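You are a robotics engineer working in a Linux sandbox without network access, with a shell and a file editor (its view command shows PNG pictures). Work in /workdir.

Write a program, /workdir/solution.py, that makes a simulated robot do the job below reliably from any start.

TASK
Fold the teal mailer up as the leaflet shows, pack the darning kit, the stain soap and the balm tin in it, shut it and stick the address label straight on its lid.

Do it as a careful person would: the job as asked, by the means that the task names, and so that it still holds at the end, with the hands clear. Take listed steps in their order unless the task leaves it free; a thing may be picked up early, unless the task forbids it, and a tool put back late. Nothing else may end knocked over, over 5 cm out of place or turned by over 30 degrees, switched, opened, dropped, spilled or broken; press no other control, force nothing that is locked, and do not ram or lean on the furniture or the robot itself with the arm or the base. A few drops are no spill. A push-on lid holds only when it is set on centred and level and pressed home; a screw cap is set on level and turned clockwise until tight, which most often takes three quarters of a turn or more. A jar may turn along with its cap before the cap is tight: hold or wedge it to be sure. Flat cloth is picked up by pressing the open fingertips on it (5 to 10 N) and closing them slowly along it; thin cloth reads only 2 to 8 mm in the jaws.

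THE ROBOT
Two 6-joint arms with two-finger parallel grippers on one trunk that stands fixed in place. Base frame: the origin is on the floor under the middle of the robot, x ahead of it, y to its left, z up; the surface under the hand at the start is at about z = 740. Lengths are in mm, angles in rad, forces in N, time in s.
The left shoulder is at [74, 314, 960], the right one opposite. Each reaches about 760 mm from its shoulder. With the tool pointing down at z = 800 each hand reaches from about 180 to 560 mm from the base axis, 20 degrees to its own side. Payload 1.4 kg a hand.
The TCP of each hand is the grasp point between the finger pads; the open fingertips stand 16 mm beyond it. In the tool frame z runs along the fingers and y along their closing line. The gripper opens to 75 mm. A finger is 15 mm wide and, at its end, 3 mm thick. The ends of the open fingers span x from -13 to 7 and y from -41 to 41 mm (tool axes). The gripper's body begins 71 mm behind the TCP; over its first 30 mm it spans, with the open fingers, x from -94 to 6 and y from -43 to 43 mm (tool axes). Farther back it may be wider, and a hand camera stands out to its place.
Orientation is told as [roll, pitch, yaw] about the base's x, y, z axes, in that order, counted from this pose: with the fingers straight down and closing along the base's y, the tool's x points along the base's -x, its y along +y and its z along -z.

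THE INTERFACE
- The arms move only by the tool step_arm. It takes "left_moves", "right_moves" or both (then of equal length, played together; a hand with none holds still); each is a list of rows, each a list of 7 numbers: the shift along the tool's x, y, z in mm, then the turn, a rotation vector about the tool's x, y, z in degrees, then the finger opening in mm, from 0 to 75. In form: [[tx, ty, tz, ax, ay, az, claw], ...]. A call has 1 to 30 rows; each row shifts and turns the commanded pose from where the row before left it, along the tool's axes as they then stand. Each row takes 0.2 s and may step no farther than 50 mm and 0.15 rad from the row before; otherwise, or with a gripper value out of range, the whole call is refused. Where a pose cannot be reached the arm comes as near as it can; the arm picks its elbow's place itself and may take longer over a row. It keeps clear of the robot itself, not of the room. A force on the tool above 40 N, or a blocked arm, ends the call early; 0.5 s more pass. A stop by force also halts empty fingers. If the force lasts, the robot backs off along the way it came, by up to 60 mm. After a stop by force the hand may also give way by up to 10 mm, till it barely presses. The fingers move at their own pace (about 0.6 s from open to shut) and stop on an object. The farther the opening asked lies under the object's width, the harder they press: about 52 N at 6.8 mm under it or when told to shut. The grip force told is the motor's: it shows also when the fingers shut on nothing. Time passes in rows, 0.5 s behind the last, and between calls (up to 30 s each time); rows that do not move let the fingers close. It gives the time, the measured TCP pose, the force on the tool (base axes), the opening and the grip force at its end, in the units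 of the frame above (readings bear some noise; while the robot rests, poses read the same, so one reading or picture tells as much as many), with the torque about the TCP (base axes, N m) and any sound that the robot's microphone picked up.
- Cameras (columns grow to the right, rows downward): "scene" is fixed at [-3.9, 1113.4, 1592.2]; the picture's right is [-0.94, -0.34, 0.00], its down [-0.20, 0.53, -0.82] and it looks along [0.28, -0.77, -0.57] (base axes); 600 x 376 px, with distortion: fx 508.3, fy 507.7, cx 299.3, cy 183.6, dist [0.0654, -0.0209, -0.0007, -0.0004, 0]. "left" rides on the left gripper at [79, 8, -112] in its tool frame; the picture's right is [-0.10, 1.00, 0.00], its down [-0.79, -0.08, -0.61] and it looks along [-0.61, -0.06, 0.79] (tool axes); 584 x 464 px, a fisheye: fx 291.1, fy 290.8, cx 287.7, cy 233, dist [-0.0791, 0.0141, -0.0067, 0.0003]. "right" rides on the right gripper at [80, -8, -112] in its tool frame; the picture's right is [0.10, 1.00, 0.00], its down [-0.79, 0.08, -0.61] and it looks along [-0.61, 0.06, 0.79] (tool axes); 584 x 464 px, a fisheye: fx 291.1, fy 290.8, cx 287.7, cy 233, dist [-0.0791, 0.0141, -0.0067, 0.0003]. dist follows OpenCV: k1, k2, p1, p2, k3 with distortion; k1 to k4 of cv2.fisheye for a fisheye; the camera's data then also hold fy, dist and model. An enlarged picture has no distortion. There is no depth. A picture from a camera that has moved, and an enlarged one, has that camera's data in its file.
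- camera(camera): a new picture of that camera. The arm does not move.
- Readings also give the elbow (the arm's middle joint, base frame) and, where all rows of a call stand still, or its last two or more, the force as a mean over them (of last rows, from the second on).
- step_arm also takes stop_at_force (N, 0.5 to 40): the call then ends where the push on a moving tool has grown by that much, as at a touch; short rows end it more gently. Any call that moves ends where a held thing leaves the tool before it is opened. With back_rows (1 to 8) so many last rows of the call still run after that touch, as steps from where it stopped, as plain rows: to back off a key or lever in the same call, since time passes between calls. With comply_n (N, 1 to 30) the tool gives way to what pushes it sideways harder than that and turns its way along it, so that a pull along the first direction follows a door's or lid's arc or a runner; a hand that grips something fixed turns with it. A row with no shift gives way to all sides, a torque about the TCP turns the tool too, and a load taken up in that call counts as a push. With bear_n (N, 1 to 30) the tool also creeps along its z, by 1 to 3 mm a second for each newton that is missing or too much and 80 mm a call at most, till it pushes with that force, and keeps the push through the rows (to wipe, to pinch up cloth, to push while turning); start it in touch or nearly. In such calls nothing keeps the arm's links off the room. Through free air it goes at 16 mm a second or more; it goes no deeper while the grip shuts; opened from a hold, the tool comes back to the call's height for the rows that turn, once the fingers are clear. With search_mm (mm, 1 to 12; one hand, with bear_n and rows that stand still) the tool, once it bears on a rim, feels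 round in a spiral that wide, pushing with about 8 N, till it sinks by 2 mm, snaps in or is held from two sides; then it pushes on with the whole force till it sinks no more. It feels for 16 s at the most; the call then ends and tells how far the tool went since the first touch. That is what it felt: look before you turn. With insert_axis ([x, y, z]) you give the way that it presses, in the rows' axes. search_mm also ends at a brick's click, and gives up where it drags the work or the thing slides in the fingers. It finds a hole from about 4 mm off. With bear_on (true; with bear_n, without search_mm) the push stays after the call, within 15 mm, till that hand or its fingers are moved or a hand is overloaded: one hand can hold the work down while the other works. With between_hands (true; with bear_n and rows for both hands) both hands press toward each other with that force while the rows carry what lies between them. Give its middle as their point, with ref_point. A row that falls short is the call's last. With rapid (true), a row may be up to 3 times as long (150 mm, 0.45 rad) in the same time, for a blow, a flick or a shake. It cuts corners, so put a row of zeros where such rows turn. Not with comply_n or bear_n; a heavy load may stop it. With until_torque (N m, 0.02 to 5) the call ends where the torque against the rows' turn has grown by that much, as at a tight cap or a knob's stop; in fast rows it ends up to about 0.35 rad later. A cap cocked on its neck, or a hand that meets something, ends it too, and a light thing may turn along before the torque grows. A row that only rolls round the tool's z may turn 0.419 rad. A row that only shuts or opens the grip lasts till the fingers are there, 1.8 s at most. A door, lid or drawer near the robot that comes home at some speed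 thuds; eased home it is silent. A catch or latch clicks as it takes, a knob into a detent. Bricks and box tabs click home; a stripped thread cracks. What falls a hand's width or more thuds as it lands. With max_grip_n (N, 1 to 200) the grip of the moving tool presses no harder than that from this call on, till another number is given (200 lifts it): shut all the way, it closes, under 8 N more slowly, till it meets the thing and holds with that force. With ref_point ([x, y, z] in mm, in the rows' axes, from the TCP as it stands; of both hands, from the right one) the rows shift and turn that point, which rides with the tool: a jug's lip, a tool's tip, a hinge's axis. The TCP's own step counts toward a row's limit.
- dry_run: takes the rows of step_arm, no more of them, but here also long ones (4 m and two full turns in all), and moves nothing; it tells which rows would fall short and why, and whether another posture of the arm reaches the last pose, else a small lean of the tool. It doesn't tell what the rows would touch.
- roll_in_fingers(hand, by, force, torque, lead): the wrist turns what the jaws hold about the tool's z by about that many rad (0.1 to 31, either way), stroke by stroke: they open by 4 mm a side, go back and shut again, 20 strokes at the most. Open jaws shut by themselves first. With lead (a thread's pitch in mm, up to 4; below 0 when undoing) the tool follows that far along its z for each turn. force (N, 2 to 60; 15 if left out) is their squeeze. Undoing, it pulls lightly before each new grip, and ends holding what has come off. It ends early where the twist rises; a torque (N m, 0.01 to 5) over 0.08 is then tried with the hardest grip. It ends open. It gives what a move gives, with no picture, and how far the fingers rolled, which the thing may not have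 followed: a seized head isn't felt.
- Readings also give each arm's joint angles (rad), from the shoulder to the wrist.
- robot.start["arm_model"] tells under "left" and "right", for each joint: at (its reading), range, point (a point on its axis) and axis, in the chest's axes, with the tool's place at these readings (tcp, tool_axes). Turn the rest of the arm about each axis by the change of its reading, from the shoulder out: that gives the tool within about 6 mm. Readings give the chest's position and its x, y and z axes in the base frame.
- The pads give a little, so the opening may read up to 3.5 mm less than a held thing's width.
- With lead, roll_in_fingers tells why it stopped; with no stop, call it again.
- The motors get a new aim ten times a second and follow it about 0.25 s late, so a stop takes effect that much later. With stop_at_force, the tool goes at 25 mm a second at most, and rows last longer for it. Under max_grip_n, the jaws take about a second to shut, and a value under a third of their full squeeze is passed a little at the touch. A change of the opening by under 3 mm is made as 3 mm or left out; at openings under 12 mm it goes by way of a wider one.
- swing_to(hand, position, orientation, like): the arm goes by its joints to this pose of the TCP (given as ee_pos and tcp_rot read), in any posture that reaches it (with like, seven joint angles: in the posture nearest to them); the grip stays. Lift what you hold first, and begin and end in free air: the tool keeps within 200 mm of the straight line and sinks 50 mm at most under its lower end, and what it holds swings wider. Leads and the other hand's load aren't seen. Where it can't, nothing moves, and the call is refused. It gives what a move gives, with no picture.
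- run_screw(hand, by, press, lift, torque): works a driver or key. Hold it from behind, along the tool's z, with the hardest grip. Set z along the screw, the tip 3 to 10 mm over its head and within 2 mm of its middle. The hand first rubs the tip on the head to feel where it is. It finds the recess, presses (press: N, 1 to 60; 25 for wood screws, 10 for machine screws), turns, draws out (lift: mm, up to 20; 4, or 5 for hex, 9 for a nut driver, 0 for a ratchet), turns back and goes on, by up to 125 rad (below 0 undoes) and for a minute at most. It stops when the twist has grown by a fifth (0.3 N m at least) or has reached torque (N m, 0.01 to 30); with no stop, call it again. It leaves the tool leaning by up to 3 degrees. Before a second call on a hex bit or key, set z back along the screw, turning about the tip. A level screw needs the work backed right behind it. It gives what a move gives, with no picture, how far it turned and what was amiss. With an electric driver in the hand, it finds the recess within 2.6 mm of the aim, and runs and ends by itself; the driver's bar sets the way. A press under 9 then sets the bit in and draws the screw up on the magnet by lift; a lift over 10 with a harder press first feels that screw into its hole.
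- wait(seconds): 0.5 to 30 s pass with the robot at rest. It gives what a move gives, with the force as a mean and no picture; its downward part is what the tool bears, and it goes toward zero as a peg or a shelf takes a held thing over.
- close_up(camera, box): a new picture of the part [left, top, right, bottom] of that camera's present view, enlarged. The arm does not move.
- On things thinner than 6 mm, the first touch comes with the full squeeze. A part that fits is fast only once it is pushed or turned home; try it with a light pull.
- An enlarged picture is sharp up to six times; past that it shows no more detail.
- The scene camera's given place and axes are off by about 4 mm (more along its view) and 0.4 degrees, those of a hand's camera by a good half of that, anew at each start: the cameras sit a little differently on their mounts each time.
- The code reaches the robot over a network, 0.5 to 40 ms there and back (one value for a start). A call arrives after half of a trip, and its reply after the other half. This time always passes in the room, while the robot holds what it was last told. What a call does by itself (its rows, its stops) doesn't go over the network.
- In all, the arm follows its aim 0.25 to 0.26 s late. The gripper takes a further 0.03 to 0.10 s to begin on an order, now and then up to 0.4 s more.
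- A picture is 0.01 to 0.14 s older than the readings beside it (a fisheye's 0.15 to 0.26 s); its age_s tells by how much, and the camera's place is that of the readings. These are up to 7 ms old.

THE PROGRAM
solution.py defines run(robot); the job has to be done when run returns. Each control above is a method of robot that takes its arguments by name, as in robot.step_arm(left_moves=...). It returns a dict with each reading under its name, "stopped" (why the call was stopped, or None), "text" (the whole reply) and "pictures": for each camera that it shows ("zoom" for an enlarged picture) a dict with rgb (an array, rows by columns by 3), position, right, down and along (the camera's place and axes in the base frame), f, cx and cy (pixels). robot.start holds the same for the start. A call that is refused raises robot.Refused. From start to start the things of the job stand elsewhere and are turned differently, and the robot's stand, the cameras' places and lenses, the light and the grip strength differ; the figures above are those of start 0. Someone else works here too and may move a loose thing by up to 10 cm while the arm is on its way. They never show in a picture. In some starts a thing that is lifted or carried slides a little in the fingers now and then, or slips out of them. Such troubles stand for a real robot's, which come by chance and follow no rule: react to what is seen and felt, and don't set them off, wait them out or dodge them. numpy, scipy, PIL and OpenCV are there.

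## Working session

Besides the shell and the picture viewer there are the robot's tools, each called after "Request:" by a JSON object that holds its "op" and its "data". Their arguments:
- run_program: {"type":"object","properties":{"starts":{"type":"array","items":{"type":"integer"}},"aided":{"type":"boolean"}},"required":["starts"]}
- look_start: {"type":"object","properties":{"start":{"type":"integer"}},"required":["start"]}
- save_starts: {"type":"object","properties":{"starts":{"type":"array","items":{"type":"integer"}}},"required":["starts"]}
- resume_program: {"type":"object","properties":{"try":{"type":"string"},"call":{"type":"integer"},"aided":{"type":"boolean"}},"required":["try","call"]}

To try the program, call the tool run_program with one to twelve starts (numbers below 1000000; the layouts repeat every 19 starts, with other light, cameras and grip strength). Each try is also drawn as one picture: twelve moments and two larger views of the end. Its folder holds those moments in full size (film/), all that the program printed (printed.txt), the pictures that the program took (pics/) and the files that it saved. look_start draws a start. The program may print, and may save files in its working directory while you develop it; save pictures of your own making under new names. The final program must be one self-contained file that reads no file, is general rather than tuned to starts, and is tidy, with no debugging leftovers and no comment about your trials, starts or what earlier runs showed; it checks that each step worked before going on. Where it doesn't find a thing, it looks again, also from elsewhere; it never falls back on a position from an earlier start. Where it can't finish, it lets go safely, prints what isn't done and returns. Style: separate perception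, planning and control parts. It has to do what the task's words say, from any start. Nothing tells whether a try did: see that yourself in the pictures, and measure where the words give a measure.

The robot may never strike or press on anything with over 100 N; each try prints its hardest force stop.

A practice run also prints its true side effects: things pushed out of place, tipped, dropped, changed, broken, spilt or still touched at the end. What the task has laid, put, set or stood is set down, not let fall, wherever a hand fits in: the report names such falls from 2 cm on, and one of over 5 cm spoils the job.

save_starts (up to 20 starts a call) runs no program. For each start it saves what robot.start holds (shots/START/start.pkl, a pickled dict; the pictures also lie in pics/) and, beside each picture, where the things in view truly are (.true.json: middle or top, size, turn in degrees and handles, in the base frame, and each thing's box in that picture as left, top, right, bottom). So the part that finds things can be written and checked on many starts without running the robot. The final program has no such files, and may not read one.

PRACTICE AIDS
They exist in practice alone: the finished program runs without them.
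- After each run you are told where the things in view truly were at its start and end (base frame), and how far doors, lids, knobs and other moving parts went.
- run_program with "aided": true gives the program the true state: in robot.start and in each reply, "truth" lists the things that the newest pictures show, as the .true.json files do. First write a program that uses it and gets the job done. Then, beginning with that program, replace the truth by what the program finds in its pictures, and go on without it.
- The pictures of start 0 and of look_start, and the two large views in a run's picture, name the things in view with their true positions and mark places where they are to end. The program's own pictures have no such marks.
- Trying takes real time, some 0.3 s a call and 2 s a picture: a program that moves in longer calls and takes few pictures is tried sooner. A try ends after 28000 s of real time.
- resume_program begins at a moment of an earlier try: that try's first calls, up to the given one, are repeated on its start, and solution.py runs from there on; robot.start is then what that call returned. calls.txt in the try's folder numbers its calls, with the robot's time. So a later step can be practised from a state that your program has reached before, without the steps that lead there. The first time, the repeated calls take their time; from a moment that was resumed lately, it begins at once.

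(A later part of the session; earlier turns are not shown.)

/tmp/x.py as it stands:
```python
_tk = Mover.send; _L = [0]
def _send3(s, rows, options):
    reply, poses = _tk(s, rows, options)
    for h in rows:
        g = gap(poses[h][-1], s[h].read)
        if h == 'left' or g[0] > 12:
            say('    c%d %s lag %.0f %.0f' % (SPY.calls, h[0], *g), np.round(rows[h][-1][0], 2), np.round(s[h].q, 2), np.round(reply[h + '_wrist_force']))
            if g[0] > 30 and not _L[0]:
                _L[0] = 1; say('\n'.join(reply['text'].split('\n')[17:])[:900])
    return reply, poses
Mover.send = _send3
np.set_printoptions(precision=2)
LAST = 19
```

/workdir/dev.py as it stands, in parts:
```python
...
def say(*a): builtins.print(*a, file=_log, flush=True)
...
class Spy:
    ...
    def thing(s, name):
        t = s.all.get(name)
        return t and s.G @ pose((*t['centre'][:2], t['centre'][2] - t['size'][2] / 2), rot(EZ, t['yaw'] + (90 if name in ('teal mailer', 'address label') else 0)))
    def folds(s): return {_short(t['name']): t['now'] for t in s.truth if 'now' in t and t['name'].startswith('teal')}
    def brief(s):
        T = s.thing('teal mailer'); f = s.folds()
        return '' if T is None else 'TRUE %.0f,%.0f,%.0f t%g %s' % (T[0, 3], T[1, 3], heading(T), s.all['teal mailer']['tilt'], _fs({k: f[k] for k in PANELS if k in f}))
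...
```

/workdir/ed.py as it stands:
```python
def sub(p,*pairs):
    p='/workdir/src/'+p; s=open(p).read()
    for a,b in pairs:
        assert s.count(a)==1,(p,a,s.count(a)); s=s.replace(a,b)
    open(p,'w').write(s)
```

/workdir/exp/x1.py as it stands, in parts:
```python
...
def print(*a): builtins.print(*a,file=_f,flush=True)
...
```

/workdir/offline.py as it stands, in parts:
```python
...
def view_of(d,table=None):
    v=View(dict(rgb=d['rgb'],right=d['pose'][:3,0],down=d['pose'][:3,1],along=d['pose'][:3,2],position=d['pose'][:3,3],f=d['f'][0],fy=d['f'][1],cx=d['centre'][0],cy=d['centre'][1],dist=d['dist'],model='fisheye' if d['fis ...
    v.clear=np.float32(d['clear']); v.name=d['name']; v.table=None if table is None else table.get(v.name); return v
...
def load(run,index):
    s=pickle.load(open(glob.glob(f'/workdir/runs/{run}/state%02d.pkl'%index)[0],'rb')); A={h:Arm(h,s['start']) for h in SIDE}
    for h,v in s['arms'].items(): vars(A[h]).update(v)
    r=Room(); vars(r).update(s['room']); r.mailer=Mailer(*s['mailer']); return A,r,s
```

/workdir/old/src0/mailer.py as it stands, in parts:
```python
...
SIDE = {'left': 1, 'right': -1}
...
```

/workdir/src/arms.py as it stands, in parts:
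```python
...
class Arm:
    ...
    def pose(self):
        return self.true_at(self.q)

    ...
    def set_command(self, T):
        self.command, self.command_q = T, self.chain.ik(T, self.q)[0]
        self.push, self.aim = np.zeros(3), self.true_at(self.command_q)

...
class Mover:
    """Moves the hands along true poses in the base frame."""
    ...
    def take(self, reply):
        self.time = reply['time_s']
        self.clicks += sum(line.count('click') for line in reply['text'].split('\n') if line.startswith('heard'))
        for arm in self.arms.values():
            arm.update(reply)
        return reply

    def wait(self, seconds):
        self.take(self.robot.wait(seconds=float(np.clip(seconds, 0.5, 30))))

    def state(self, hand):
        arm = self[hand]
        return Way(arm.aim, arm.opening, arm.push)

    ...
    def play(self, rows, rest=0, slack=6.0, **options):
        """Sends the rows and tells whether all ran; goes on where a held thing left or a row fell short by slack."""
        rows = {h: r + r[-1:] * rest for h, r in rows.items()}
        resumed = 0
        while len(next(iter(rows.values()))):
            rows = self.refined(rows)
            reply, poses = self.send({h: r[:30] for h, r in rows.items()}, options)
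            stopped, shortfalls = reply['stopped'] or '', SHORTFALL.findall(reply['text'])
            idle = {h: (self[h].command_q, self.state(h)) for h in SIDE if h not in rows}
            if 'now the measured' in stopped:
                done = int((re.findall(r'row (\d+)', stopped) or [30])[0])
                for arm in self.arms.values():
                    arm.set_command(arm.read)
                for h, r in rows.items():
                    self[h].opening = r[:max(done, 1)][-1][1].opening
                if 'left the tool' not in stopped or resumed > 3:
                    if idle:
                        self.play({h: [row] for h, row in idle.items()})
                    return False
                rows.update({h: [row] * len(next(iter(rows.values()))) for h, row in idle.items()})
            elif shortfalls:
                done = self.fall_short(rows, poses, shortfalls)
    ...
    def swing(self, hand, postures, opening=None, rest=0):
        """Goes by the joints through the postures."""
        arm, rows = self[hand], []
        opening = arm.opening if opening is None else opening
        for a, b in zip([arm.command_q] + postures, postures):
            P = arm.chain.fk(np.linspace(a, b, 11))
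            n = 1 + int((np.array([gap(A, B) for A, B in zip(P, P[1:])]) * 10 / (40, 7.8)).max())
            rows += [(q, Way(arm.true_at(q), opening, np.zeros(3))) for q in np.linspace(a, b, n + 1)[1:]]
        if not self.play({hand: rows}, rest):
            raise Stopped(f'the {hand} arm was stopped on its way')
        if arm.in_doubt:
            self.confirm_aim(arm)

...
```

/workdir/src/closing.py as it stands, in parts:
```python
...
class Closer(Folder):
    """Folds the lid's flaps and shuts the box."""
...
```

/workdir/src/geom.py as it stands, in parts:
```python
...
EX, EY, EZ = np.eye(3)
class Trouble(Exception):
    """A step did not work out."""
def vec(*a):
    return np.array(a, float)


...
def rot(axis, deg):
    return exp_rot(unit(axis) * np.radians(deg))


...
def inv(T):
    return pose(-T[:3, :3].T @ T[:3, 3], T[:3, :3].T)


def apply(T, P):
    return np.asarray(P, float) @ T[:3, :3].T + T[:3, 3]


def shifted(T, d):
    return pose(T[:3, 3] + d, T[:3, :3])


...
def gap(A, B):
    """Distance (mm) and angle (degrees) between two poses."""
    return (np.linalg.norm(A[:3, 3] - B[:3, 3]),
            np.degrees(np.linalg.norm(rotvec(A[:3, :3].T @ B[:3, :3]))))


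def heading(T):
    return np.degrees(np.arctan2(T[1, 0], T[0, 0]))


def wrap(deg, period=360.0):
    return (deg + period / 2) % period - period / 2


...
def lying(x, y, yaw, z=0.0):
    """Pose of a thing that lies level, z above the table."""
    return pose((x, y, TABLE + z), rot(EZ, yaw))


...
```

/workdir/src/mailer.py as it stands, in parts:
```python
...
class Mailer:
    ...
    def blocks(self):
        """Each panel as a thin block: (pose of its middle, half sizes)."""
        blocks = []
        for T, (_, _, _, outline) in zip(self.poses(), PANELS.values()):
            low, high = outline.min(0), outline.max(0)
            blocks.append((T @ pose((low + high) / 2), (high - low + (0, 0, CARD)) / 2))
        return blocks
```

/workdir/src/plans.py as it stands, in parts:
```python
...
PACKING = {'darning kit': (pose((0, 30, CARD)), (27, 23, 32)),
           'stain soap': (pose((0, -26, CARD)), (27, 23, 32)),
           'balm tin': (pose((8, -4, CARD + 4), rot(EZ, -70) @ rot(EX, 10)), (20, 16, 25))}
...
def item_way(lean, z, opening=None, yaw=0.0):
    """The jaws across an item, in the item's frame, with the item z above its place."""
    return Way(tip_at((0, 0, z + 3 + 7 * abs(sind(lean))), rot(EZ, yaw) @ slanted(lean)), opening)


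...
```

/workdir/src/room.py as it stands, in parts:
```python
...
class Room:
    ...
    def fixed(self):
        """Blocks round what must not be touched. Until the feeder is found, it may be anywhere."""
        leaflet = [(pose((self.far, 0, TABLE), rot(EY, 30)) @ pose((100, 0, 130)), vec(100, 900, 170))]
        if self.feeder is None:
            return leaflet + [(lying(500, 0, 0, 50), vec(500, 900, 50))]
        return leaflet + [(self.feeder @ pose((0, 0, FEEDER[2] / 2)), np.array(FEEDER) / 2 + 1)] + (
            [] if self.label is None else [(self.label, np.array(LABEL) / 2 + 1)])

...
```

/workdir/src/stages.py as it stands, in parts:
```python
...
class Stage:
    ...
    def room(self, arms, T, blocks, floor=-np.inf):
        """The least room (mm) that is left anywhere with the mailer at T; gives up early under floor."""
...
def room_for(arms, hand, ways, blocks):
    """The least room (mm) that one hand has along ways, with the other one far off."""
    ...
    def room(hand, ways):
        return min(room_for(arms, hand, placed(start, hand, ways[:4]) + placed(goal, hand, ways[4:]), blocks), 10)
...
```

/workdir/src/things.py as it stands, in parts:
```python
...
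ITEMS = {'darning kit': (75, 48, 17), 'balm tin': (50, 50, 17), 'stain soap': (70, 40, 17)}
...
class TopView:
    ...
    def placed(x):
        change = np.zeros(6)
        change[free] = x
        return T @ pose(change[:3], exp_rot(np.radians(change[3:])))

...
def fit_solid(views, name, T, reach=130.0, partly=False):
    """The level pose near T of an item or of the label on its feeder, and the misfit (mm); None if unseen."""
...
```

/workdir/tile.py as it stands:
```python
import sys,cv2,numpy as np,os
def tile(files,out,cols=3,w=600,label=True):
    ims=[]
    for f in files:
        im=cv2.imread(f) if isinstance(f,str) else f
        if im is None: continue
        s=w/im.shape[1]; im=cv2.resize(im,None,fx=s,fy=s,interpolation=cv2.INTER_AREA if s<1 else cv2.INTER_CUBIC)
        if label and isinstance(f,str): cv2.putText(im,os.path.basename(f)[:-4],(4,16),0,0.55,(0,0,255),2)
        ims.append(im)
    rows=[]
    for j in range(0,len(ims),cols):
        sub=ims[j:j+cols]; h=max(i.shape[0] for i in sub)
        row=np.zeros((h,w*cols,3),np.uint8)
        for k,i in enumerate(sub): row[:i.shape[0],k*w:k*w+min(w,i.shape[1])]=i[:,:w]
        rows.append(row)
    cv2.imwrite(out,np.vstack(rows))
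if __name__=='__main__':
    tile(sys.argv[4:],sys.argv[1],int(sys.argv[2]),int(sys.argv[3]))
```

Request:
{"op": "resume_program", "data": {"try": "158_start150", "call": 380, "aided": true}}

```text
start 150: the program ran to its end; ended at 921 s after 49 calls; force stops 0; side effects: cp balm was dropped, not set down; balm tin was let fall 8 cm into its place; picture: runs/160_start150/film.png
truly, at the start (base frame, mm): teal mailer middle [261.0, 33.0, 741.0], turned -65.0 degrees; darning kit middle [353.0, 478.0, 748.0], turned -140.0 degrees; teal mailer inside top [265.0, 34.0, 743.0], turned -65.0 degrees; stain soap middle [351.0, 321.0, 748.0], turned 84.0 degrees; balm tin middle [426.0, 351.0, 748.0], turned -6.0 degrees; address label middle [428.0, -316.0, 815.0], turned -58.0 degrees; teal mailer right outer wall middle [321.0, -91.0, 741.0], turned to 0.0 degrees (shut 90.0, open 0.0); teal mailer front wall middle [173.0, -9.0, 741.0], turned to 0.0 degrees (shut 90.0, open 0.0); teal mailer right front ear middle [230.0, -125.0, 741.0], turned to -0.0 degrees (shut 90.0, open 0.0); teal mailer right wall top middle [337.0, -125.0, 741.0], turned to 0.0 degrees (shut 90.0, open 0.0); teal mailer back wall middle [350.0, 75.0, 741.0], turned to -0.0 degrees (shut 90.0, open 0.0); teal mailer right back ear middle [404.0, -42.0, 741.0], turned to 0.0 degrees (shut 90.0, open 0.0); teal mailer right inner wall middle [353.0, -158.0, 741.0], turned to 0.0 degrees (shut 90.0, open 0.0); teal mailer left outer wall middle [202.0, 157.0, 741.0], turned to 0.0 degrees (shut 90.0, open 0.0); teal mailer right lid wing middle [488.0, 11.0, 741.0], turned to 0.0 degrees (shut 90.0, open 0.0); teal mailer lid middle [437.0, 116.0, 741.0],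 turned to -0.0 degrees (shut 90.0, open 0.0)
truly, at the end (base frame, mm): address label middle [372.0, 97.0, 810.0], turned -85.0 degrees; teal mailer lid middle [366.0, 106.0, 808.0], turned to 90.6 degrees (shut 90.0, open 0.0); teal mailer back wall middle [428.0, 114.0, 776.0], turned to 90.8 degrees (shut 90.0, open 0.0); teal mailer right wall top middle [378.0, 6.0, 809.0], turned to 91.7 degrees (shut 90.0, open 0.0); teal mailer right lid wing middle [377.0, 19.0, 783.0], turned to 100.5 degrees (shut 90.0, open 0.0); teal mailer left wall top middle [353.0, 205.0, 809.0], turned to 90.9 degrees (shut 90.0, open 0.0); teal mailer right inner wall middle [378.0, 10.0, 776.0], turned to 87.7 degrees (shut 90.0, open 0.0); teal mailer right outer wall middle [379.0, 3.0, 776.0], turned to 89.6 degrees (shut 90.0, open 0.0); teal mailer tuck flap middle [305.0, 98.0, 776.0], turned to 89.1 degrees (shut 90.0, open 0.0); teal mailer left inner wall middle [353.0, 201.0, 776.0], turned to 88.5 degrees (shut 90.0, open 0.0); teal mailer front wall middle [302.0, 97.0, 775.0], turned to 89.4 degrees (shut 90.0, open 0.0); teal mailer left outer wall middle [352.0, 208.0, 776.0], turned to 89.6 degrees (shut 90.0, open 0.0); label feeder middle [460.0, -295.0, 777.0], turned -58.0 degrees; mailer leaflet middle [731.0, -92.0, 873.0], turned -103.0 degrees
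truly, parts that move: teal mailer right outer wall turns from 90 (shut) to 0 (open) degrees: 0 at the start, 0 to 89.6 on the way, 89.6 at the end; teal mailer front wall turns from 90 (shut) to 0 (open) degrees: 0 at the start, 0 to 89.4 on the way, 89.4 at the end; teal mailer right front ear turns from 90 (shut) to 0 (open) degrees: -0 at the start, -0 to -0 on the way, -0 at the end; teal mailer right wall top turns from 90 (shut) to 0 (open) degrees: 0 at the start, 0 to 92.3 on the way, 91.7 at the end; teal mailer back wall turns from 90 (shut) to 0 (open) degrees: -0 at the start, -0 to 90.8 on the way, 90.8 at the end; teal mailer right back ear turns from 90 (shut) to 0 (open) degrees: 0 at the start, 0 to 0 on the way, 0 at the end; teal mailer right inner wall turns from 90 (shut) to 0 (open) degrees: 0 at the start, 0 to 87.7 on the way, 87.7 at the end; teal mailer left outer wall turns from 90 (shut) to 0 (open) degrees: 0 at the start, 0 to 89.6 on the way, 89.6 at the end
```

```bash
cd /workdir && cp final_v7.py solution.py; d=$(ls -d runs/*_start150 | tail -1); echo $d; grep -v "weak\|fit_solid\|onlid\|  fit" $d/log.txt | cut -c1-400
```

```text
runs/160_start150
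== 19 stick_label call 380 t=831 TRUE 391,33,-2 t0 F89 B91 L91 T88 lfe90 lw130 lo90 lt91 li88 rw103 ro90 rt92 ri87
    c381 l lag 33 16 [-0.37  0.02  1.83  1.28  1.57 -0.39] [-0.43 -0.04  1.95  1.1   1.32 -0.46] [-2. -0. -2.]
left joints allow a turn about the tool's z of: [1.571, -2.618]
chest position: [0.0, -0.1, 960.0]
chest axes: [[1.0, 0.0, 0.0], [0.0, 1.0, 0.0], [0.0, 0.0, 1.0]]
stops so far: 1, the hardest at 61 N
    c402 l lag 55 16 [0.22 0.21 1.61 1.16 1.11 1.55] [0.17 0.05 1.68 1.02 0.97 1.53] [-1.  0. -1.]
    c404 l lag 63 16 [0.08 0.28 1.92 0.82 0.93 1.24] [0.09 0.18 1.94 0.64 0.78 1.28] [-0. -0.  0.]
    c406 l lag 53 16 [-0.02  0.26  1.99  0.73  0.74  0.19] [-0.01  0.18  2.03  0.51  0.57  0.27] [1. 0. 1.]
    c408 l lag 29 16 [-0.1  -0.38  2.34  0.8   0.83  0.32] [-0.14 -0.45  2.45  0.52  0.62  0.38] [0. 1. 1.]
    c410 l lag 32 16 [-0.37  0.02  1.83  1.28  1.57 -0.39] [-0.44 -0.04  1.95  1.1   1.31 -0.45] [-2. -2. -2.]
    c412 l lag 53 16 [0.11 0.13 1.95 0.99 1.19 1.7 ] [0.09 0.02 1.99 0.83 1.04 1.7 ] [2. 1. 1.]
    c414 l lag 33 16 [-0.37  0.02  1.83  1.28  1.57 -0.39] [-0.43 -0.03  1.94  1.11  1.31 -0.45] [-2. -2. -2.]
    c416 l lag 52 16 [0.33 0.11 1.79 1.09 1.5  1.6 ] [ 0.3  -0.05  1.85  0.93  1.38  1.58] [-1.  1. -1.]
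    c418 l lag 31 16 [-0.37  0.02  1.83  1.28  1.57 -0.39] [-0.44 -0.04  1.93  1.11  1.32 -0.45] [ 0. -1.  1.]
    c420 l lag 53 16 [0.1  0.3  1.71 1.19 1.17 1.53] [0.07 0.18 1.74 1.06 1.02 1.5 ] [-1.  0. -1.]
    c422 l lag 73 16 [-0.01  0.51  1.82  0.9   0.94  1.62] [0.02 0.43 1.78 0.78 0.77 1.64] [-1. -0.  2.]
    c424 r lag 13 2 [ 0.83  0.66  2.4  -1.    1.44  1.91] [ 0.83  0.65  2.38 -1.01  1.45  1.9 ] [-0. -1.  6.]
    c425 l lag 90 16 [0.11 0.61 1.98 0.57 0.99 1.77] [0.16 0.54 1.92 0.44 0.84 1.84] [-0.  1.  0.]
    c426 r lag 22 4 [ 0.84  0.66  2.4  -1.01  1.45  1.91] [ 0.83  0.65  2.38 -1.04  1.45  1.9 ] [ 2. -1.  4.]
    c428 l lag 74 15 [0.11 0.5  1.93 0.71 0.93 1.77] [0.15 0.42 1.91 0.55 0.8  1.83] [ 1. -1.  0.]
== END call 429 t=921 cpu 11 TRUE 368,108,11 t0 F89 B91 L91 lo90 lt91 li88 rw100 ro90 rt92 ri88
```

```bash
cd /workdir && rm -f /tmp/x.py; awk '$1>=373 && $1<=381 {printf "%s:%s:%s ", $1,$2,substr($4,1,4)}' runs/158_start150/calls.txt; cat > solution.py <<'E'
def run(robot):
    print(repr(robot.start.get('stopped')))
    print('\n'.join(l for l in robot.start['text'].split('\n') if not l.startswith(('right', 'chest', 'truth')))[:900])
E
grep -n "robot\.\(camera\|close_up\|wait\|swing_to\|step_arm\)" src/*.py
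```

```text
373:815.6:came 374:817.1:step 375:818.9:step 376:820.6:step 377:822.2:step 378:823.7:step 379:829.3:wait 380:831.4:step 381:834.6:step src/arms.py:122:        self.take(self.robot.wait(seconds=float(np.clip(seconds, 0.5, 30))))
src/arms.py:172:        return self.take(self.robot.step_arm(**moves, **options)), poses
src/arms.py:257:            self.take(self.robot.swing_to(hand=arm.name, position=arm.command[:3, 3].tolist(), like=list(arm.joints),
src/eyes.py:69:        return self.develop(name, self.robot.camera(camera=name)['pictures'][name])
src/eyes.py:79:        reply = self.robot.close_up(camera='scene', box=[int(v) for v in (*low, *high)])
```

Request:
{"op": "resume_program", "data": {"try": "158_start150", "call": 379}}

```text
start 150: the program ran to its end; ended at 829 s after 0 calls; force stops 1, the hardest at 61 N; side effects: cp balm was dropped, not set down; balm tin was let fall 8 cm into its place; picture: runs/161_start150/film.png
truly, at the start (base frame, mm): teal mailer middle [261.0, 33.0, 741.0], turned -65.0 degrees; darning kit middle [353.0, 478.0, 748.0], turned -140.0 degrees; teal mailer inside top [265.0, 34.0, 743.0], turned -65.0 degrees; stain soap middle [351.0, 321.0, 748.0], turned 84.0 degrees; balm tin middle [426.0, 351.0, 748.0], turned -6.0 degrees; address label middle [428.0, -316.0, 815.0], turned -58.0 degrees; teal mailer right outer wall middle [321.0, -91.0, 741.0], turned to 0.0 degrees (shut 90.0, open 0.0); teal mailer front wall middle [173.0, -9.0, 741.0], turned to 0.0 degrees (shut 90.0, open 0.0); teal mailer right front ear middle [230.0, -125.0, 741.0], turned to -0.0 degrees (shut 90.0, open 0.0); teal mailer right wall top middle [337.0, -125.0, 741.0], turned to 0.0 degrees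 (shut 90.0, open 0.0); teal mailer back wall middle [350.0, 75.0, 741.0], turned to -0.0 degrees (shut 90.0, open 0.0); teal mailer right back ear middle [404.0, -42.0, 741.0], turned to 0.0 degrees (shut 90.0, open 0.0); teal mailer right inner wall middle [353.0, -158.0, 741.0], turned to 0.0 degrees (shut 90.0, open 0.0); teal mailer left outer wall middle [202.0, 157.0, 741.0], turned to 0.0 degrees (shut 90.0, open 0.0); teal mailer right lid wing middle [488.0, 11.0, 741.0], turned to 0.0 degrees (shut 90.0, open 0.0); teal mailer lid middle [437.0, 116.0, 741.0], turned to -0.0 degrees (shut 90.0, open 0.0)
truly, at the end (base frame, mm): teal mailer middle [399.0, 31.0, 741.0], turned -92.0 degrees; darning kit middle [397.0, 71.0, 751.0], turned 175.0 degrees; teal mailer inside top [403.0, 31.0, 743.0], turned -92.0 degrees; stain soap middle [393.0, -23.0, 751.0], turned 3.0 degrees; balm tin middle [389.0, 21.0, 751.0], turned -84.0 degrees; address label middle [428.0, -316.0, 815.0], turned -58.0 degrees; teal mailer lid middle [399.0, 31.0, 807.0], turned to 91.2 degrees (shut 90.0, open 0.0); teal mailer tuck flap middle [337.0, 33.0, 774.0], turned to 88.4 degrees (shut 90.0, open 0.0); teal mailer front wall middle [334.0, 33.0, 775.0], turned to 89.3 degrees (shut 90.0, open 0.0); teal mailer left lid wing middle [402.0, 106.0, 788.0], turned to 130.0 degrees (shut 90.0, open 0.0); teal mailer left wall top middle [402.0, 131.0, 809.0], turned to 90.9 degrees (shut 90.0, open 0.0); teal mailer left inner wall middle [402.0, 127.0, 776.0], turned to 88.5 degrees (shut 90.0, open 0.0); teal mailer left outer wall middle [402.0, 134.0, 776.0], turned to 89.6 degrees (shut 90.0, open 0.0); teal mailer left back ear middle [437.0, 130.0, 774.0], turned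 to 89.6 degrees (shut 90.0, open 0.0); teal mailer back wall middle [462.0, 29.0, 776.0], turned to 90.8 degrees (shut 90.0, open 0.0); teal mailer right lid wing middle [396.0, -55.0, 782.0], turned to 103.2 degrees (shut 90.0, open 0.0)
truly, parts that move: teal mailer right outer wall turns from 90 (shut) to 0 (open) degrees: 0 at the start, 0 to 90.3 on the way, 89.6 at the end; teal mailer front wall turns from 90 (shut) to 0 (open) degrees: 0 at the start, 0 to 89.5 on the way, 89.3 at the end; teal mailer right front ear turns from 90 (shut) to 0 (open) degrees: -0 at the start, -4.3 to 150.3 on the way, 89.6 at the end; teal mailer right wall top turns from 90 (shut) to 0 (open) degrees: 0 at the start, 0 to 98.1 on the way, 92.3 at the end; teal mailer back wall turns from 90 (shut) to 0 (open) degrees: -0 at the start, -0 to 161.9 on the way, 90.8 at the end; teal mailer right back ear turns from 90 (shut) to 0 (open) degrees: 0 at the start, -77.5 to 159.3 on the way, 89.6 at the end; teal mailer right inner wall turns from 90 (shut) to 0 (open) degrees: 0 at the start, 0 to 103.5 on the way, 87 at the end; teal mailer left outer wall turns from 90 (shut) to 0 (open) degrees: 0 at the start, -0.1 to 90.4 on the way, 89.6 at the end
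'stopped (left hand): the force on the tool passed its limit at 61 N (the readings are from after the stop); the commanded pose is now the measured one'
time_s: 829.3
left_ee_pos: [359.6, 55.6, 828.4]
left_tcp_rot: [0.211, -0.393, -1.709]
left_wrist_force: [1.6, -0.2, 1.1]
left_mean force: [-1.08, 0.04, 23.67]
left_moment: [-0.06, -0.05, 0.01]
left_gripper_width: 0.0
left_grasp_force: 0.0
left_joint angles: [0.684, 0.349, 0.0, 2.072, 0.328, 1.36, -0.941]
left_elbow: [145.9, 229.8, 1207.8]
stops so far: 1, the hardest at 61 N
stopped (left hand): the force on the tool passed its limit at 61 N (the readings are from after the stop); the commanded pose is now the measured one
```

```bash
cd /workdir && cp final_v7.py solution.py; sed -n 50,82p src/eyes.py
```

```text
        arm = self.mover[view.name]
        c = arm.calibration if calibration is None else calibration
        return arm.true_at(view.q, c, view.sag) @ self.mount[view.name] @ nudge(c[12:])

    def develop(self, name, data):
        view = View(data)
        view.name, view.told = name, view.pose
        if name in SIDE:
            arm = self.mover[name]
            view.q = arm.chain.ik(view.told @ inv(self.mount[name]), arm.q)[0]
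            view.sag = arm.sag(view.q)
        view.pose, view.table = self.camera_pose(view), self.table.get(name)
        view.hide(np.vstack([arm_balls(arm, arm.q, arm.width)[0] for arm in self.mover.arms.values()]))
        return view

    def first_views(self):
        return [self.develop(name, data) for name, data in self.robot.start['pictures'].items()]

    def take(self, name):
        return self.develop(name, self.robot.camera(camera=name)['pictures'][name])

    def close_up(self, point, radius):
        """An enlarged picture from the scene camera, or None where the point is out of its view."""
        scene = self.scene
        centre, half = scene.project(point), radius * scene.f[0] / np.linalg.norm(point - scene.pose[:3, 3])
        size = vec(scene.width, scene.height)
        low, high = np.clip(centre - half * vec(1, 0.75), 0, size), np.clip(centre + half * vec(1, 0.75), 0, size)
        if (high - low).min() < 30:
            return None
        reply = self.robot.close_up(camera='scene', box=[int(v) for v in (*low, *high)])
        return self.develop('scene', reply['pictures']['zoom'])

    def calibrate(self, sightings, blank):
```

```bash
cd /workdir && cat > /tmp/e.py <<'E'
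import sys; sys.path.insert(0,'/workdir')
from ed import sub
sub('arms.py',
("""        self.take(self.robot.wait(seconds=float(np.clip(seconds, 0.5, 30))))
""","""        \"\"\"Lets time pass. Where a hand is overloaded meanwhile, it stays eased and the other takes up its aim again.\"\"\"
        stopped = self.take(self.robot.wait(seconds=float(np.clip(seconds, 0.5, 30))))['stopped'] or ''
        if AIMS_RESET in stopped:
            others = {h: [(self[h].command_q, self.state(h))] for h in SIDE if f'({h} hand)' not in stopped}
            self.reset_aims()
            if others:
                self.play(others)

    def reset_aims(self):
        for arm in self.arms.values():
            arm.set_command(arm.read)
"""),
("""            if 'now the measured' in stopped:
                done = int((re.findall(r'row (\\d+)', stopped) or [30])[0])
                for arm in self.arms.values():
                    arm.set_command(arm.read)
""","""            if AIMS_RESET in stopped:
                done = int((re.findall(r'row (\\d+)', stopped) or [30])[0])
                self.reset_aims()
"""),
("""rad')

""","""rad')
AIMS_RESET = 'commanded pose is now the measured one'

"""),
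("""        if arm.in_doubt:
""","""        if arm.in_doubt or (gap(arm.read, arm.command) > vec(25, 8)).any():
"""))
E
python3 /tmp/e.py; sed -n 5,9p src/arms.py; grep -h "left the tool" -r runs/0[5-7]*/log.txt 2>/dev/null | grep -o "the held thing left[^\"']\{0,110\}" | sort | uniq -c | sort -rn | head -3; cat offline.py | head -40; grep -n "def room_for" -A22 src/stages.py; grep -n "def blocks" -A14 src/mailer.py; sed -n 1,20p src/room.py
```

```text
SHORTFALL = re.compile(r'(left|right) hand out of reach.*?row (\d+).*?short by ([\d.]+) mm and ([\d.]+) rad')
AIMS_RESET = 'commanded pose is now the measured one'


      3 the held thing left the tool; the commanded pose is now the measured one
      2 the held thing left the tool; the commanded pose is now the measured one []
import sys,pickle,glob,numpy as np,cv2
sys.path.insert(0,'/workdir/src')
from things import *; from room import *; from arms import *
np.set_printoptions(precision=1,suppress=True,linewidth=220)
def view_of(d,table=None):
    v=View(dict(rgb=d['rgb'],right=d['pose'][:3,0],down=d['pose'][:3,1],along=d['pose'][:3,2],position=d['pose'][:3,3],f=d['f'][0],fy=d['f'][1],cx=d['centre'][0],cy=d['centre'][1],dist=d['dist'],model='fisheye' if d['fisheye'] else ''))
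    v.clear=np.float32(d['clear']); v.name=d['name']; v.table=None if table is None else table.get(v.name); return v
def rundir(n): return glob.glob('/workdir/runs/%03d_*'%n)[0]
def load(run,index):
    s=pickle.load(open(glob.glob(f'/workdir/runs/{run}/state%02d.pkl'%index)[0],'rb')); A={h:Arm(h,s['start']) for h in SIDE}
    for h,v in s['arms'].items(): vars(A[h]).update(v)
    r=Room(); vars(r).update(s['room']); r.mailer=Mailer(*s['mailer']); return A,r,s
178:def room_for(arms, hand, ways, blocks):
179-    """The least room (mm) that one hand has along ways, with the other one far off."""
180-    arm, postures = arms[hand], postures_for(arms[hand], ways)
181-    if postures is None:
182-        return -300.0
183-    q, aims, opening = postures
184-    return min(clear_of_robot(arm, aims, opening).min(), clear_of_blocks(arm_balls(arm, q, opening), blocks).min() + 2)
185-
186-
187-def best_drag(arms, start, goal, blocks):
188-    """The room that the hands have to drag the blank, and the ways of each for that."""
189-    def room(hand, ways):
190-        return min(room_for(arms, hand, placed(start, hand, ways[:4]) + placed(goal, hand, ways[4:]), blocks), 10)
191-    best = -np.inf, None
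192-    for notch in (False, True) if can_pull(start, goal) else (True,):
193-        if best[0] < 10:
194-            options = [drag_ways(turn, notch) for turn in (30, 55, 80)]
195-            ways = {hand: max(options, key=partial(room, hand)) for hand in SIDE}
196-            best = max(best, (min(room(hand, ways[hand]) for hand in SIDE), ways), key=lambda option: option[0])
197-    return best
198-
199-
200-def best_grip(arms, name, T, leans, blocks):
64:    def blocks(self):
65-        """Each panel as a thin block: (pose of its middle, half sizes)."""
66-        blocks = []
67-        for T, (_, _, _, outline) in zip(self.poses(), PANELS.values()):
68-            low, high = outline.min(0), outline.max(0)
69-            blocks.append((T @ pose((low + high) / 2), (high - low + (0, 0, CARD)) / 2))
70-        return blocks
import numpy as np
from geom import *
from mailer import *
from body import *
from things import *


def item_block(name, T):
    return T @ pose((0, 0, ITEMS[name][2] / 2)), np.array(ITEMS[name]) / 2


class Room:
    """What is known of the things on the table."""

    def __init__(self):
        self.mailer = self.label = self.feeder = None
        self.items, self.taken = {}, None
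        self.table = self.near = self.far = None

    def place_label(self, T):
```

```bash
cd /workdir && cat > /tmp/e.py <<'E'
import sys; sys.path.insert(0,'/workdir')
from ed import sub
sub('arms.py',
("""        \"\"\"Lets time pass. Where a hand is overloaded meanwhile, it stays eased and the other takes up its aim again.\"\"\"
""","""        \"\"\"Lets time pass. After a stop the hands take up their aims again, but for one that was overloaded.\"\"\"
"""),
("""            others = {h: [(self[h].command_q, self.state(h))] for h in SIDE if f'({h} hand)' not in stopped}
            self.reset_aims()
            if others:
                self.play(others)
""","""            aims = {h: [(self[h].command_q, self.state(h))] for h in SIDE if f'({h} hand): the force' not in stopped}
            self.reset_aims()
            if aims:
                self.play(aims)
"""))
E
python3 /tmp/e.py; cat > /tmp/g.py <<'E'
import sys; sys.path.insert(0,'/workdir')
from offline import *
from stages import *
A,r,s=load('158_start150',16)
print(r.mailer.T[:3,3],heading(r.mailer.T),{k:round(v) for k,v in r.mailer.folds.items() if k in('back','lid','front')})
d=pickle.load(open('runs/158_start150/look305.pkl','rb')); v=view_of(d['views'][0],s['eyes'][2]); B=d['fit'][0]
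for n,y in (('darning kit',51),('stain soap',-55),('balm tin',0)):
    T,m=fit_solid([v],n,B@pose((0,y,3)),70,True); print(n,apply(inv(B),T[:3,3]),heading(inv(B)@T),m)
bl=r.fixed()+r.mailer.blocks()
for n,(spot,leans) in PACKING.items():
    print(n,'put room',room_for(A,'left',placed(r.mailer.T@spot,'left',[item_way(leans[0],z,ITEMS[n][1]+9) for z in (0,65)]),bl))
for n in ('balm tin','darning kit'):
  for yaw0 in ((0,) if n=='balm tin' else (0,30,-30,70)):
    for y in ((-40,0,40) if n=='balm tin' else (30,60)):
      row=[]
      for x in ((-32,-22,-10,5,20,32) if n=='balm tin' else (-20,0,20)):
        best=(-99,)
        for lean in (27,20,10,35):
          for yaw in (range(-105,106,15) if n=='balm tin' else (0,14,-14,180)):
            for tilt in (0,12,-12):
                T=r.mailer.T@pose((x,y,3),rot(EZ,yaw0+yaw)@rot(EX,tilt))
                best=max(best,(round(room_for(A,'left',placed(shifted(T,(0,0,abs(tilt)*.4)),'left',[item_way(lean,z,ITEMS[n][1]+14) for z in (0,65)]),bl)),lean,yaw,tilt))
        row.append(best)
      print(n[:4],yaw0,y,row)
E
python3 /tmp/g.py
```

```text
[402.7 101.5 740.1] -8.30947738551396 {'front': 88, 'back': 88, 'lid': 1}
darning kit [12.6 45.   3. ] -2.001837568296083 6.461832585067965
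stain soap [ 12.1 -53.7   3. ] 1.7113845896744435 4.7839667092863944
balm tin [-0.6 -6.8  3. ] 1.6659804120535493 3.631947487213061
darning kit put room 7.52055145876443
stain soap put room 7.519166280115428
balm tin put room 5.432778424614526
balm 0 -40 [(7, 20, 0, 0), (7, 20, 0, 0), (8, 27, -15, 0), (8, 35, -15, 0), (5, 35, 75, -12), (2, 35, 0, 0)]
balm 0 0 [(7, 20, 0, 0), (7, 20, 15, 0), (8, 27, 15, 0), (8, 35, 15, 0), (8, 35, 0, 0), (2, 35, 0, 12)]
balm 0 40 [(7, 20, 0, 0), (7, 20, 15, 0), (8, 27, 15, 0), (8, 35, 15, 0), (5, 35, 0, 12), (2, 35, 0, 12)]
darn 0 30 [(8, 27, 0, 0), (8, 35, 14, 0), (8, 35, 0, 0)]
darn 0 60 [(2, 27, 14, 12), (3, 35, 14, 12), (1, 35, 0, 12)]
darn 30 30 [(7, 20, -14, 0), (8, 35, -14, 0), (6, 35, 0, -12)]
darn 30 60 [(5, 27, 0, 12), (3, 35, -14, 12), (-5, 35, 0, 0)]
darn -30 30 [(7, 20, 14, 0), (8, 27, 14, 0), (6, 35, 14, 12)]
darn -30 60 [(3, 10, 0, 12), (1, 20, 14, 12), (-4, 27, 14, 12)]
darn 70 30 [(-3, 27, 14, 0), (2, 20, 180, 12), (4, 27, 0, -12)]
darn 70 60 [(-3, 27, 14, 0), (0, 20, 14, -12), (6, 35, 0, -12)]
```

```bash
cd /workdir && python3 - <<'E'
import pickle
for n in (349,358,366,371,373):
    d=pickle.load(open(f'runs/158_start150/look{n}.pkl','rb')); f=d['truth'][1]; print(n,{k:f.get(k) for k in('lid','left wing','right wing','tuck')})
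E
for s in 156_start144 156_start145 156_start146 157_start150 157_start151 157_start152; do awk '{t[NR]=$4} END{for(i=NR;i>0;i--) if(t[i]=="wait"){n=0; for(j=i-1;t[j]=="step_arm";j--) n++; printf "%d ", n-2; break}}' runs/$s/calls.txt; done; cd runs/158_start150/pics; python3 /workdir/tile.py /tmp/t158b.png 4 380 346_left.png 396_left.png 405_left.png 414_right.png
```

```text
349 {'lid': -0.3, 'left wing': 44.9, 'right wing': 172.0, 'tuck': 45.1}
358 {'lid': 41.5, 'left wing': None, 'right wing': 172.0, 'tuck': 45.1}
366 {'lid': 42.2, 'left wing': 102.5, 'right wing': 103.3, 'tuck': 111.6}
371 {'lid': 84.1, 'left wing': 102.6, 'right wing': 103.2, 'tuck': 94.9}
373 {'lid': 84.1, 'left wing': 102.6, 'right wing': 103.2, 'tuck': 94.9}
1 1 1 1 1 1 
```

View /tmp/t158b.png

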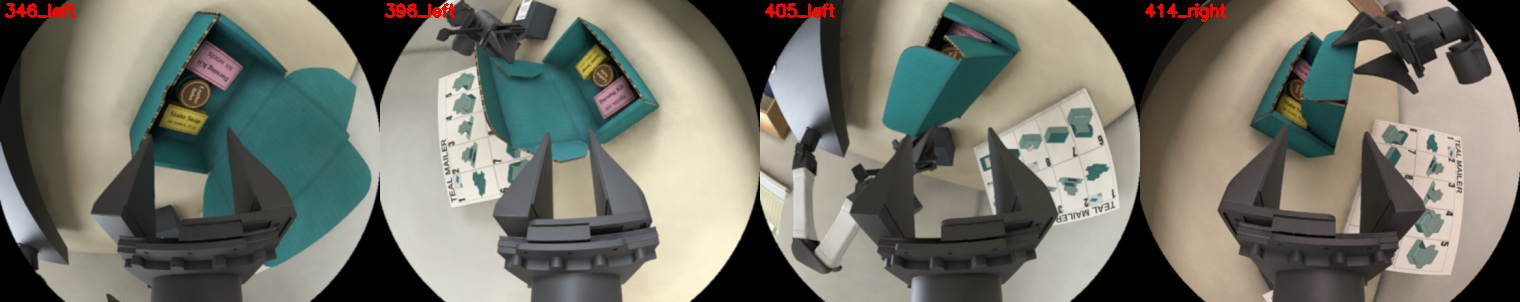

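```bash
cd /workdir && cat > /tmp/g2.py <<'E'
import sys; sys.path.insert(0,'/workdir')
from offline import *
A,r,s=load('158_start150',16)
for c in (256,262,275,281,287,305):
    d=pickle.load(open(f'runs/158_start150/look{c}.pkl','rb')); v=view_of(d['views'][0],s['eyes'][2]); B=d['fit'][0]; o=[]
    for n,y in (('darning kit',51),('stain soap',-55)):
        T,m=fit_solid([v],n,B@pose((0,y,3)),70,True)
        if T is not None: o+=[n[:4],apply(inv(B),T[:3,3])[:2],round(heading(inv(B)@T)),round(m,1)]
    try: q=pickle.load(open(f'runs/158_start150/solid{c}.pkl','rb')); o+=['true',q['name'][:4],apply(inv(d['truth'][0])@q['G'],q['truth']['centre'])[:2]]
    except FileNotFoundError: pass
    print(c,*o)
q=pickle.load(open('runs/158_start150/solid302.pkl','rb')); v=view_of(q['views'][0],s['eyes'][2]); B=d['truth'][0]
T,m=fit_solid([v],'darning kit',B@pose((0,51,3)),70,True); print(302,apply(inv(B),T[:3,3]),heading(inv(B)@T),m)
for i in (16,17,18,19):
    a=pickle.load(open(f'runs/158_start150/state{i}.pkl','rb'))['all']; M=lying(*a['teal mailer']['centre'][:2],a['teal mailer']['yaw']+90)
    print(i,[(n[:4],apply(inv(M),a[n]['centre'])[:2],a[n]['yaw']-a['teal mailer']['yaw']-90) for n in ITEMS])
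ys=[]
for f in glob.glob('runs/1[2-5]*/state17.pkl'):
    a=pickle.load(open(f,'rb'))['all']; M=lying(*a['teal mailer']['centre'][:2],a['teal mailer']['yaw']+90); ys.append([round(apply(inv(M),a[n]['centre'])[1]) for n in ('darning kit','stain soap')])
print(np.sort(np.array(ys),0).T)
E
python3 /tmp/g2.py
```

```text
256 darn [ 0.5 31.7] 1 3.1 true darn [-1.9 31.1]
262 darn [ 1.3 48.2] -4 3.3 true darn [-1.3 46.4]
275 darn [-5. 46.] -3 3.4 stai [ -3.6 -26.8] 1 3.4 true stai [ -1.2 -24.5]
281 darn [-6.3 46.1] -2 2.1 stai [  0.2 -48.6] 6 3.6 true stai [  2.4 -47.2]
287 darn [-5.9 46.2] -2 2.2 stai [  0.9 -51.9] 6 2.9 true stai [  1.7 -49.3]
305 darn [12.6 45. ] -2 6.5 stai [ 12.1 -53.7] 2 4.8
302 [10.4 44.5  3. ] -3.56601059158445 6.307919620829529
16 [('darn', array([-2.4, 47.2]), 177.0), ('balm', array([-5.5, -3.9]), -78.0), ('stai', array([  1.7, -49.3]), 3.0)]
17 [('darn', array([-4.2, 48.1]), 177.0), ('balm', array([-11. ,  -0.8]), -79.0), ('stai', array([ -3.8, -45.9]), 2.0)]
18 [('darn', array([-4., 49.]), 177.0), ('balm', array([-10.,   0.]), -79.0), ('stai', array([ -4., -45.]), 2.0)]
19 [('darn', array([-3.4, 39.9]), 177.0), ('balm', array([ -9.6, -10.3]), -82.0), ('stai', array([ -4.1, -54.2]), 5.0)]
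[[ 45  45  47  47  48  48  48  48  48  49  49  49  50  51  54]
 [-53 -52 -51 -50 -50 -49 -49 -48 -48 -48 -48 -47 -46 -43 -40]]
```

```bash
cd /workdir; cat > /tmp/x.py <<'E'
_pr = Mover.press
def _press(s, hand, force, rest=2):
    _pr(s, hand, force, rest)
    U = inv(SPY.job.room.mailer.T)
    say('press', force, 'tip', apply(U @ s[hand].pose, (0, 0, 16)), 'true frame', apply(inv(SPY.thing('teal mailer')) @ s[hand].pose, (0, 0, 16)), SPY.last['left_wrist_force'], {k: v for k, v in SPY.folds().items() if k in ('lid', 'tuck', 'left wing', 'back')})
Mover.press = _press
LAST = 18
E
python3 build.py dev; grep -n "def press_lid_way" -A6 src/plans.py
```

```text
2935 lines
289:def press_lid_way(lid, opening=0.0, force=0.0, under=3.0, lean=10.0, along=100.0):
290-    """The rear finger on the lid, so far along it."""
291-    R = across_lid(lean)
292-    point = on_panel('lid', {'back': 90, 'lid': lid}, 132.5 + along, 25, under)
293-    return Way(tip_at(point, R, 0, np.sign(R[0, 1]) * opening / 2), opening, (0, 0, -force))
294-
295-
```

Request:
{"op": "resume_program", "data": {"try": "158_start150", "call": 354, "aided": true}}

```text
start 150: the program ran to its end; ended at 830 s after 27 calls; force stops 1, the hardest at 67 N; side effects: cp balm was dropped, not set down; balm tin was let fall 8 cm into its place; picture: runs/162_start150/film.png
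truly, at the start (base frame, mm): teal mailer middle [261.0, 33.0, 741.0], turned -65.0 degrees; darning kit middle [353.0, 478.0, 748.0], turned -140.0 degrees; teal mailer inside top [265.0, 34.0, 743.0], turned -65.0 degrees; stain soap middle [351.0, 321.0, 748.0], turned 84.0 degrees; balm tin middle [426.0, 351.0, 748.0], turned -6.0 degrees; address label middle [428.0, -316.0, 815.0], turned -58.0 degrees; teal mailer right outer wall middle [321.0, -91.0, 741.0], turned to 0.0 degrees (shut 90.0, open 0.0); teal mailer front wall middle [173.0, -9.0, 741.0], turned to 0.0 degrees (shut 90.0, open 0.0); teal mailer right front ear middle [230.0, -125.0, 741.0], turned to -0.0 degrees (shut 90.0, open 0.0); teal mailer right wall top middle [337.0, -125.0, 741.0], turned to 0.0 degrees (shut 90.0, open 0.0); teal mailer back wall middle [350.0, 75.0, 741.0], turned to -0.0 degrees (shut 90.0, open 0.0); teal mailer right back ear middle [404.0, -42.0, 741.0], turned to 0.0 degrees (shut 90.0, open 0.0); teal mailer right inner wall middle [353.0, -158.0, 741.0], turned to 0.0 degrees (shut 90.0, open 0.0); teal mailer left outer wall middle [202.0, 157.0, 741.0], turned to 0.0 degrees (shut 90.0, open 0.0); teal mailer right lid wing middle [488.0, 11.0, 741.0], turned to 0.0 degrees (shut 90.0, open 0.0); teal mailer lid middle [437.0, 116.0, 741.0], turned to -0.0 degrees (shut 90.0, open 0.0)
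truly, at the end (base frame, mm): teal mailer middle [399.0, 30.0, 741.0], turned -93.0 degrees; address label middle [428.0, -316.0, 815.0], turned -58.0 degrees; teal mailer lid middle [400.0, 30.0, 807.0], turned to 91.4 degrees (shut 90.0, open 0.0); teal mailer left wall top middle [404.0, 130.0, 809.0], turned to 90.9 degrees (shut 90.0, open 0.0); teal mailer front wall middle [335.0, 33.0, 775.0], turned to 89.3 degrees (shut 90.0, open 0.0); teal mailer tuck flap middle [338.0, 33.0, 774.0], turned to 88.2 degrees (shut 90.0, open 0.0); teal mailer left lid wing middle [403.0, 105.0, 788.0], turned to 130.1 degrees (shut 90.0, open 0.0); teal mailer left inner wall middle [404.0, 126.0, 776.0], turned to 88.5 degrees (shut 90.0, open 0.0); teal mailer left outer wall middle [404.0, 133.0, 776.0], turned to 89.6 degrees (shut 90.0, open 0.0); teal mailer back wall middle [462.0, 27.0, 776.0], turned to 90.7 degrees (shut 90.0, open 0.0); teal mailer right wall top middle [394.0, -70.0, 809.0], turned to 92.3 degrees (shut 90.0, open 0.0); teal mailer right lid wing middle [395.0, -58.0, 782.0], turned to 99.4 degrees (shut 90.0, open 0.0); teal mailer right outer wall middle [394.0, -74.0, 776.0], turned to 89.6 degrees (shut 90.0, open 0.0); label feeder middle [460.0, -295.0, 777.0], turned -58.0 degrees; mailer leaflet middle [731.0, -92.0, 873.0], turned -103.0 degrees
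truly, parts that move: teal mailer right outer wall turns from 90 (shut) to 0 (open) degrees: 0 at the start, 0 to 90.3 on the way, 89.6 at the end; teal mailer front wall turns from 90 (shut) to 0 (open) degrees: 0 at the start, 0 to 89.5 on the way, 89.3 at the end; teal mailer right front ear turns from 90 (shut) to 0 (open) degrees: -0 at the start, -4.3 to 150.3 on the way, 89.6 at the end; teal mailer right wall top turns from 90 (shut) to 0 (open) degrees: 0 at the start, 0 to 98.1 on the way, 92.3 at the end; teal mailer back wall turns from 90 (shut) to 0 (open) degrees: -0 at the start, -0 to 161.9 on the way, 90.7 at the end; teal mailer right back ear turns from 90 (shut) to 0 (open) degrees: 0 at the start, -77.5 to 159.3 on the way, 89.6 at the end; teal mailer right inner wall turns from 90 (shut) to 0 (open) degrees: 0 at the start, 0 to 103.5 on the way, 87 at the end; teal mailer left outer wall turns from 90 (shut) to 0 (open) degrees: 0 at the start, -0.1 to 90.4 on the way, 89.6 at the end
```

```bash
cd /workdir && cp final_v7.py solution.py; rm /tmp/x.py; d=$(ls -d runs/*_start150 | tail -1); echo $d; grep -v "weak" $d/log.txt | cut -c1-200
```

```text
runs/162_start150
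== 18 shut_lid call 354 t=777 TRUE 395,17,0 t0 B90 T45 lw103 lt91 rbe90 rw172 ro90 rt92 ri87
  fit1 c358 v1 sup 0.85 n186 err [-5.4 -2.1 -1.3] -0 L44~1/42 T45~2/45 15<inspect:2077<shut_lid:2686<_run_c
   STOP call 363 stopped in row 3 (left hand): the held thing left the tool;  [-1.0, 0.2, 1.0] [-0.9, -0.1, 0.3] 2.7 0.3 [] _move:43<follow:2019<shut_lid:2693<_run_code:88<_run_module_as_main:20
  fit2 c366 v1 sup 0.95 n255 err [ 0.4 -2.1  0. ] -1 L45~0/42 T110~2/114 15<inspect:2077<tighten_knee:2675<sh
  fit3 c373 v2 sup 0.87 n411 err [-2.8 -1.8 -1.7] -0 L85~0/84 15<inspect:2077<press_lid:2702<shut_
press 9 tip [-37.4  24.9  79.5] true frame [-40.   23.4  77.8] [-3.6, 2.9, 19.4] {'lid': 84.8, 'tuck': 94.3, 'left wing': 104.7, 'back': 90.7}
press 14 tip [-37.6  25.3  79.3] true frame [-40.2  23.9  77.6] [-4.0, 2.6, 23.3] {'lid': 84.9, 'tuck': 94.2, 'left wing': 107.1, 'back': 90.3}
press 20 tip [-42.5  27.9  72.4] true frame [-45.   26.5  70.7] [-3.4, 2.3, 26.2] {'lid': 85.4, 'tuck': 93.8, 'left wing': 109.7, 'back': 90.2}
== END call 381 t=830 cpu 3 TRUE 391,32,-3 t0 F89 B91 L91 T88 lbe90 lw130 lo90 lt91 li88 rt92
```

```bash
cd /workdir && cat > /tmp/x.py <<'E'
_mv0 = Mover.move
def _move2(s, paths, *a, **k):
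    _mv0(s, paths, *a, **k)
    U = inv(SPY.thing('teal mailer')); live = [t['name'] for t in SPY.last.get('truth', [])]
    say('    c%d' % SPY.calls, [f.lineno for f in traceback.extract_stack() if f.name == 'shut_lid'], *['%s%s%.0f' % (n[:4], apply(U @ SPY.G, SPY.all[n]['centre']).round(), wrap(SPY.all[n]['yaw'] - SPY.all['teal mailer']['yaw'] - 90, 180)) for n in ITEMS if n in live], SPY.brief()[5:24])
Mover.move = _move2
def _stop(s): raise Trouble('enough')
Closer.press_lid = _stop
LAST = 18; LET_GO = False
E
python3 build.py dev; grep -n "def shut_lid" solution.py
```

```text
2935 lines
2681:    def shut_lid(self):
```

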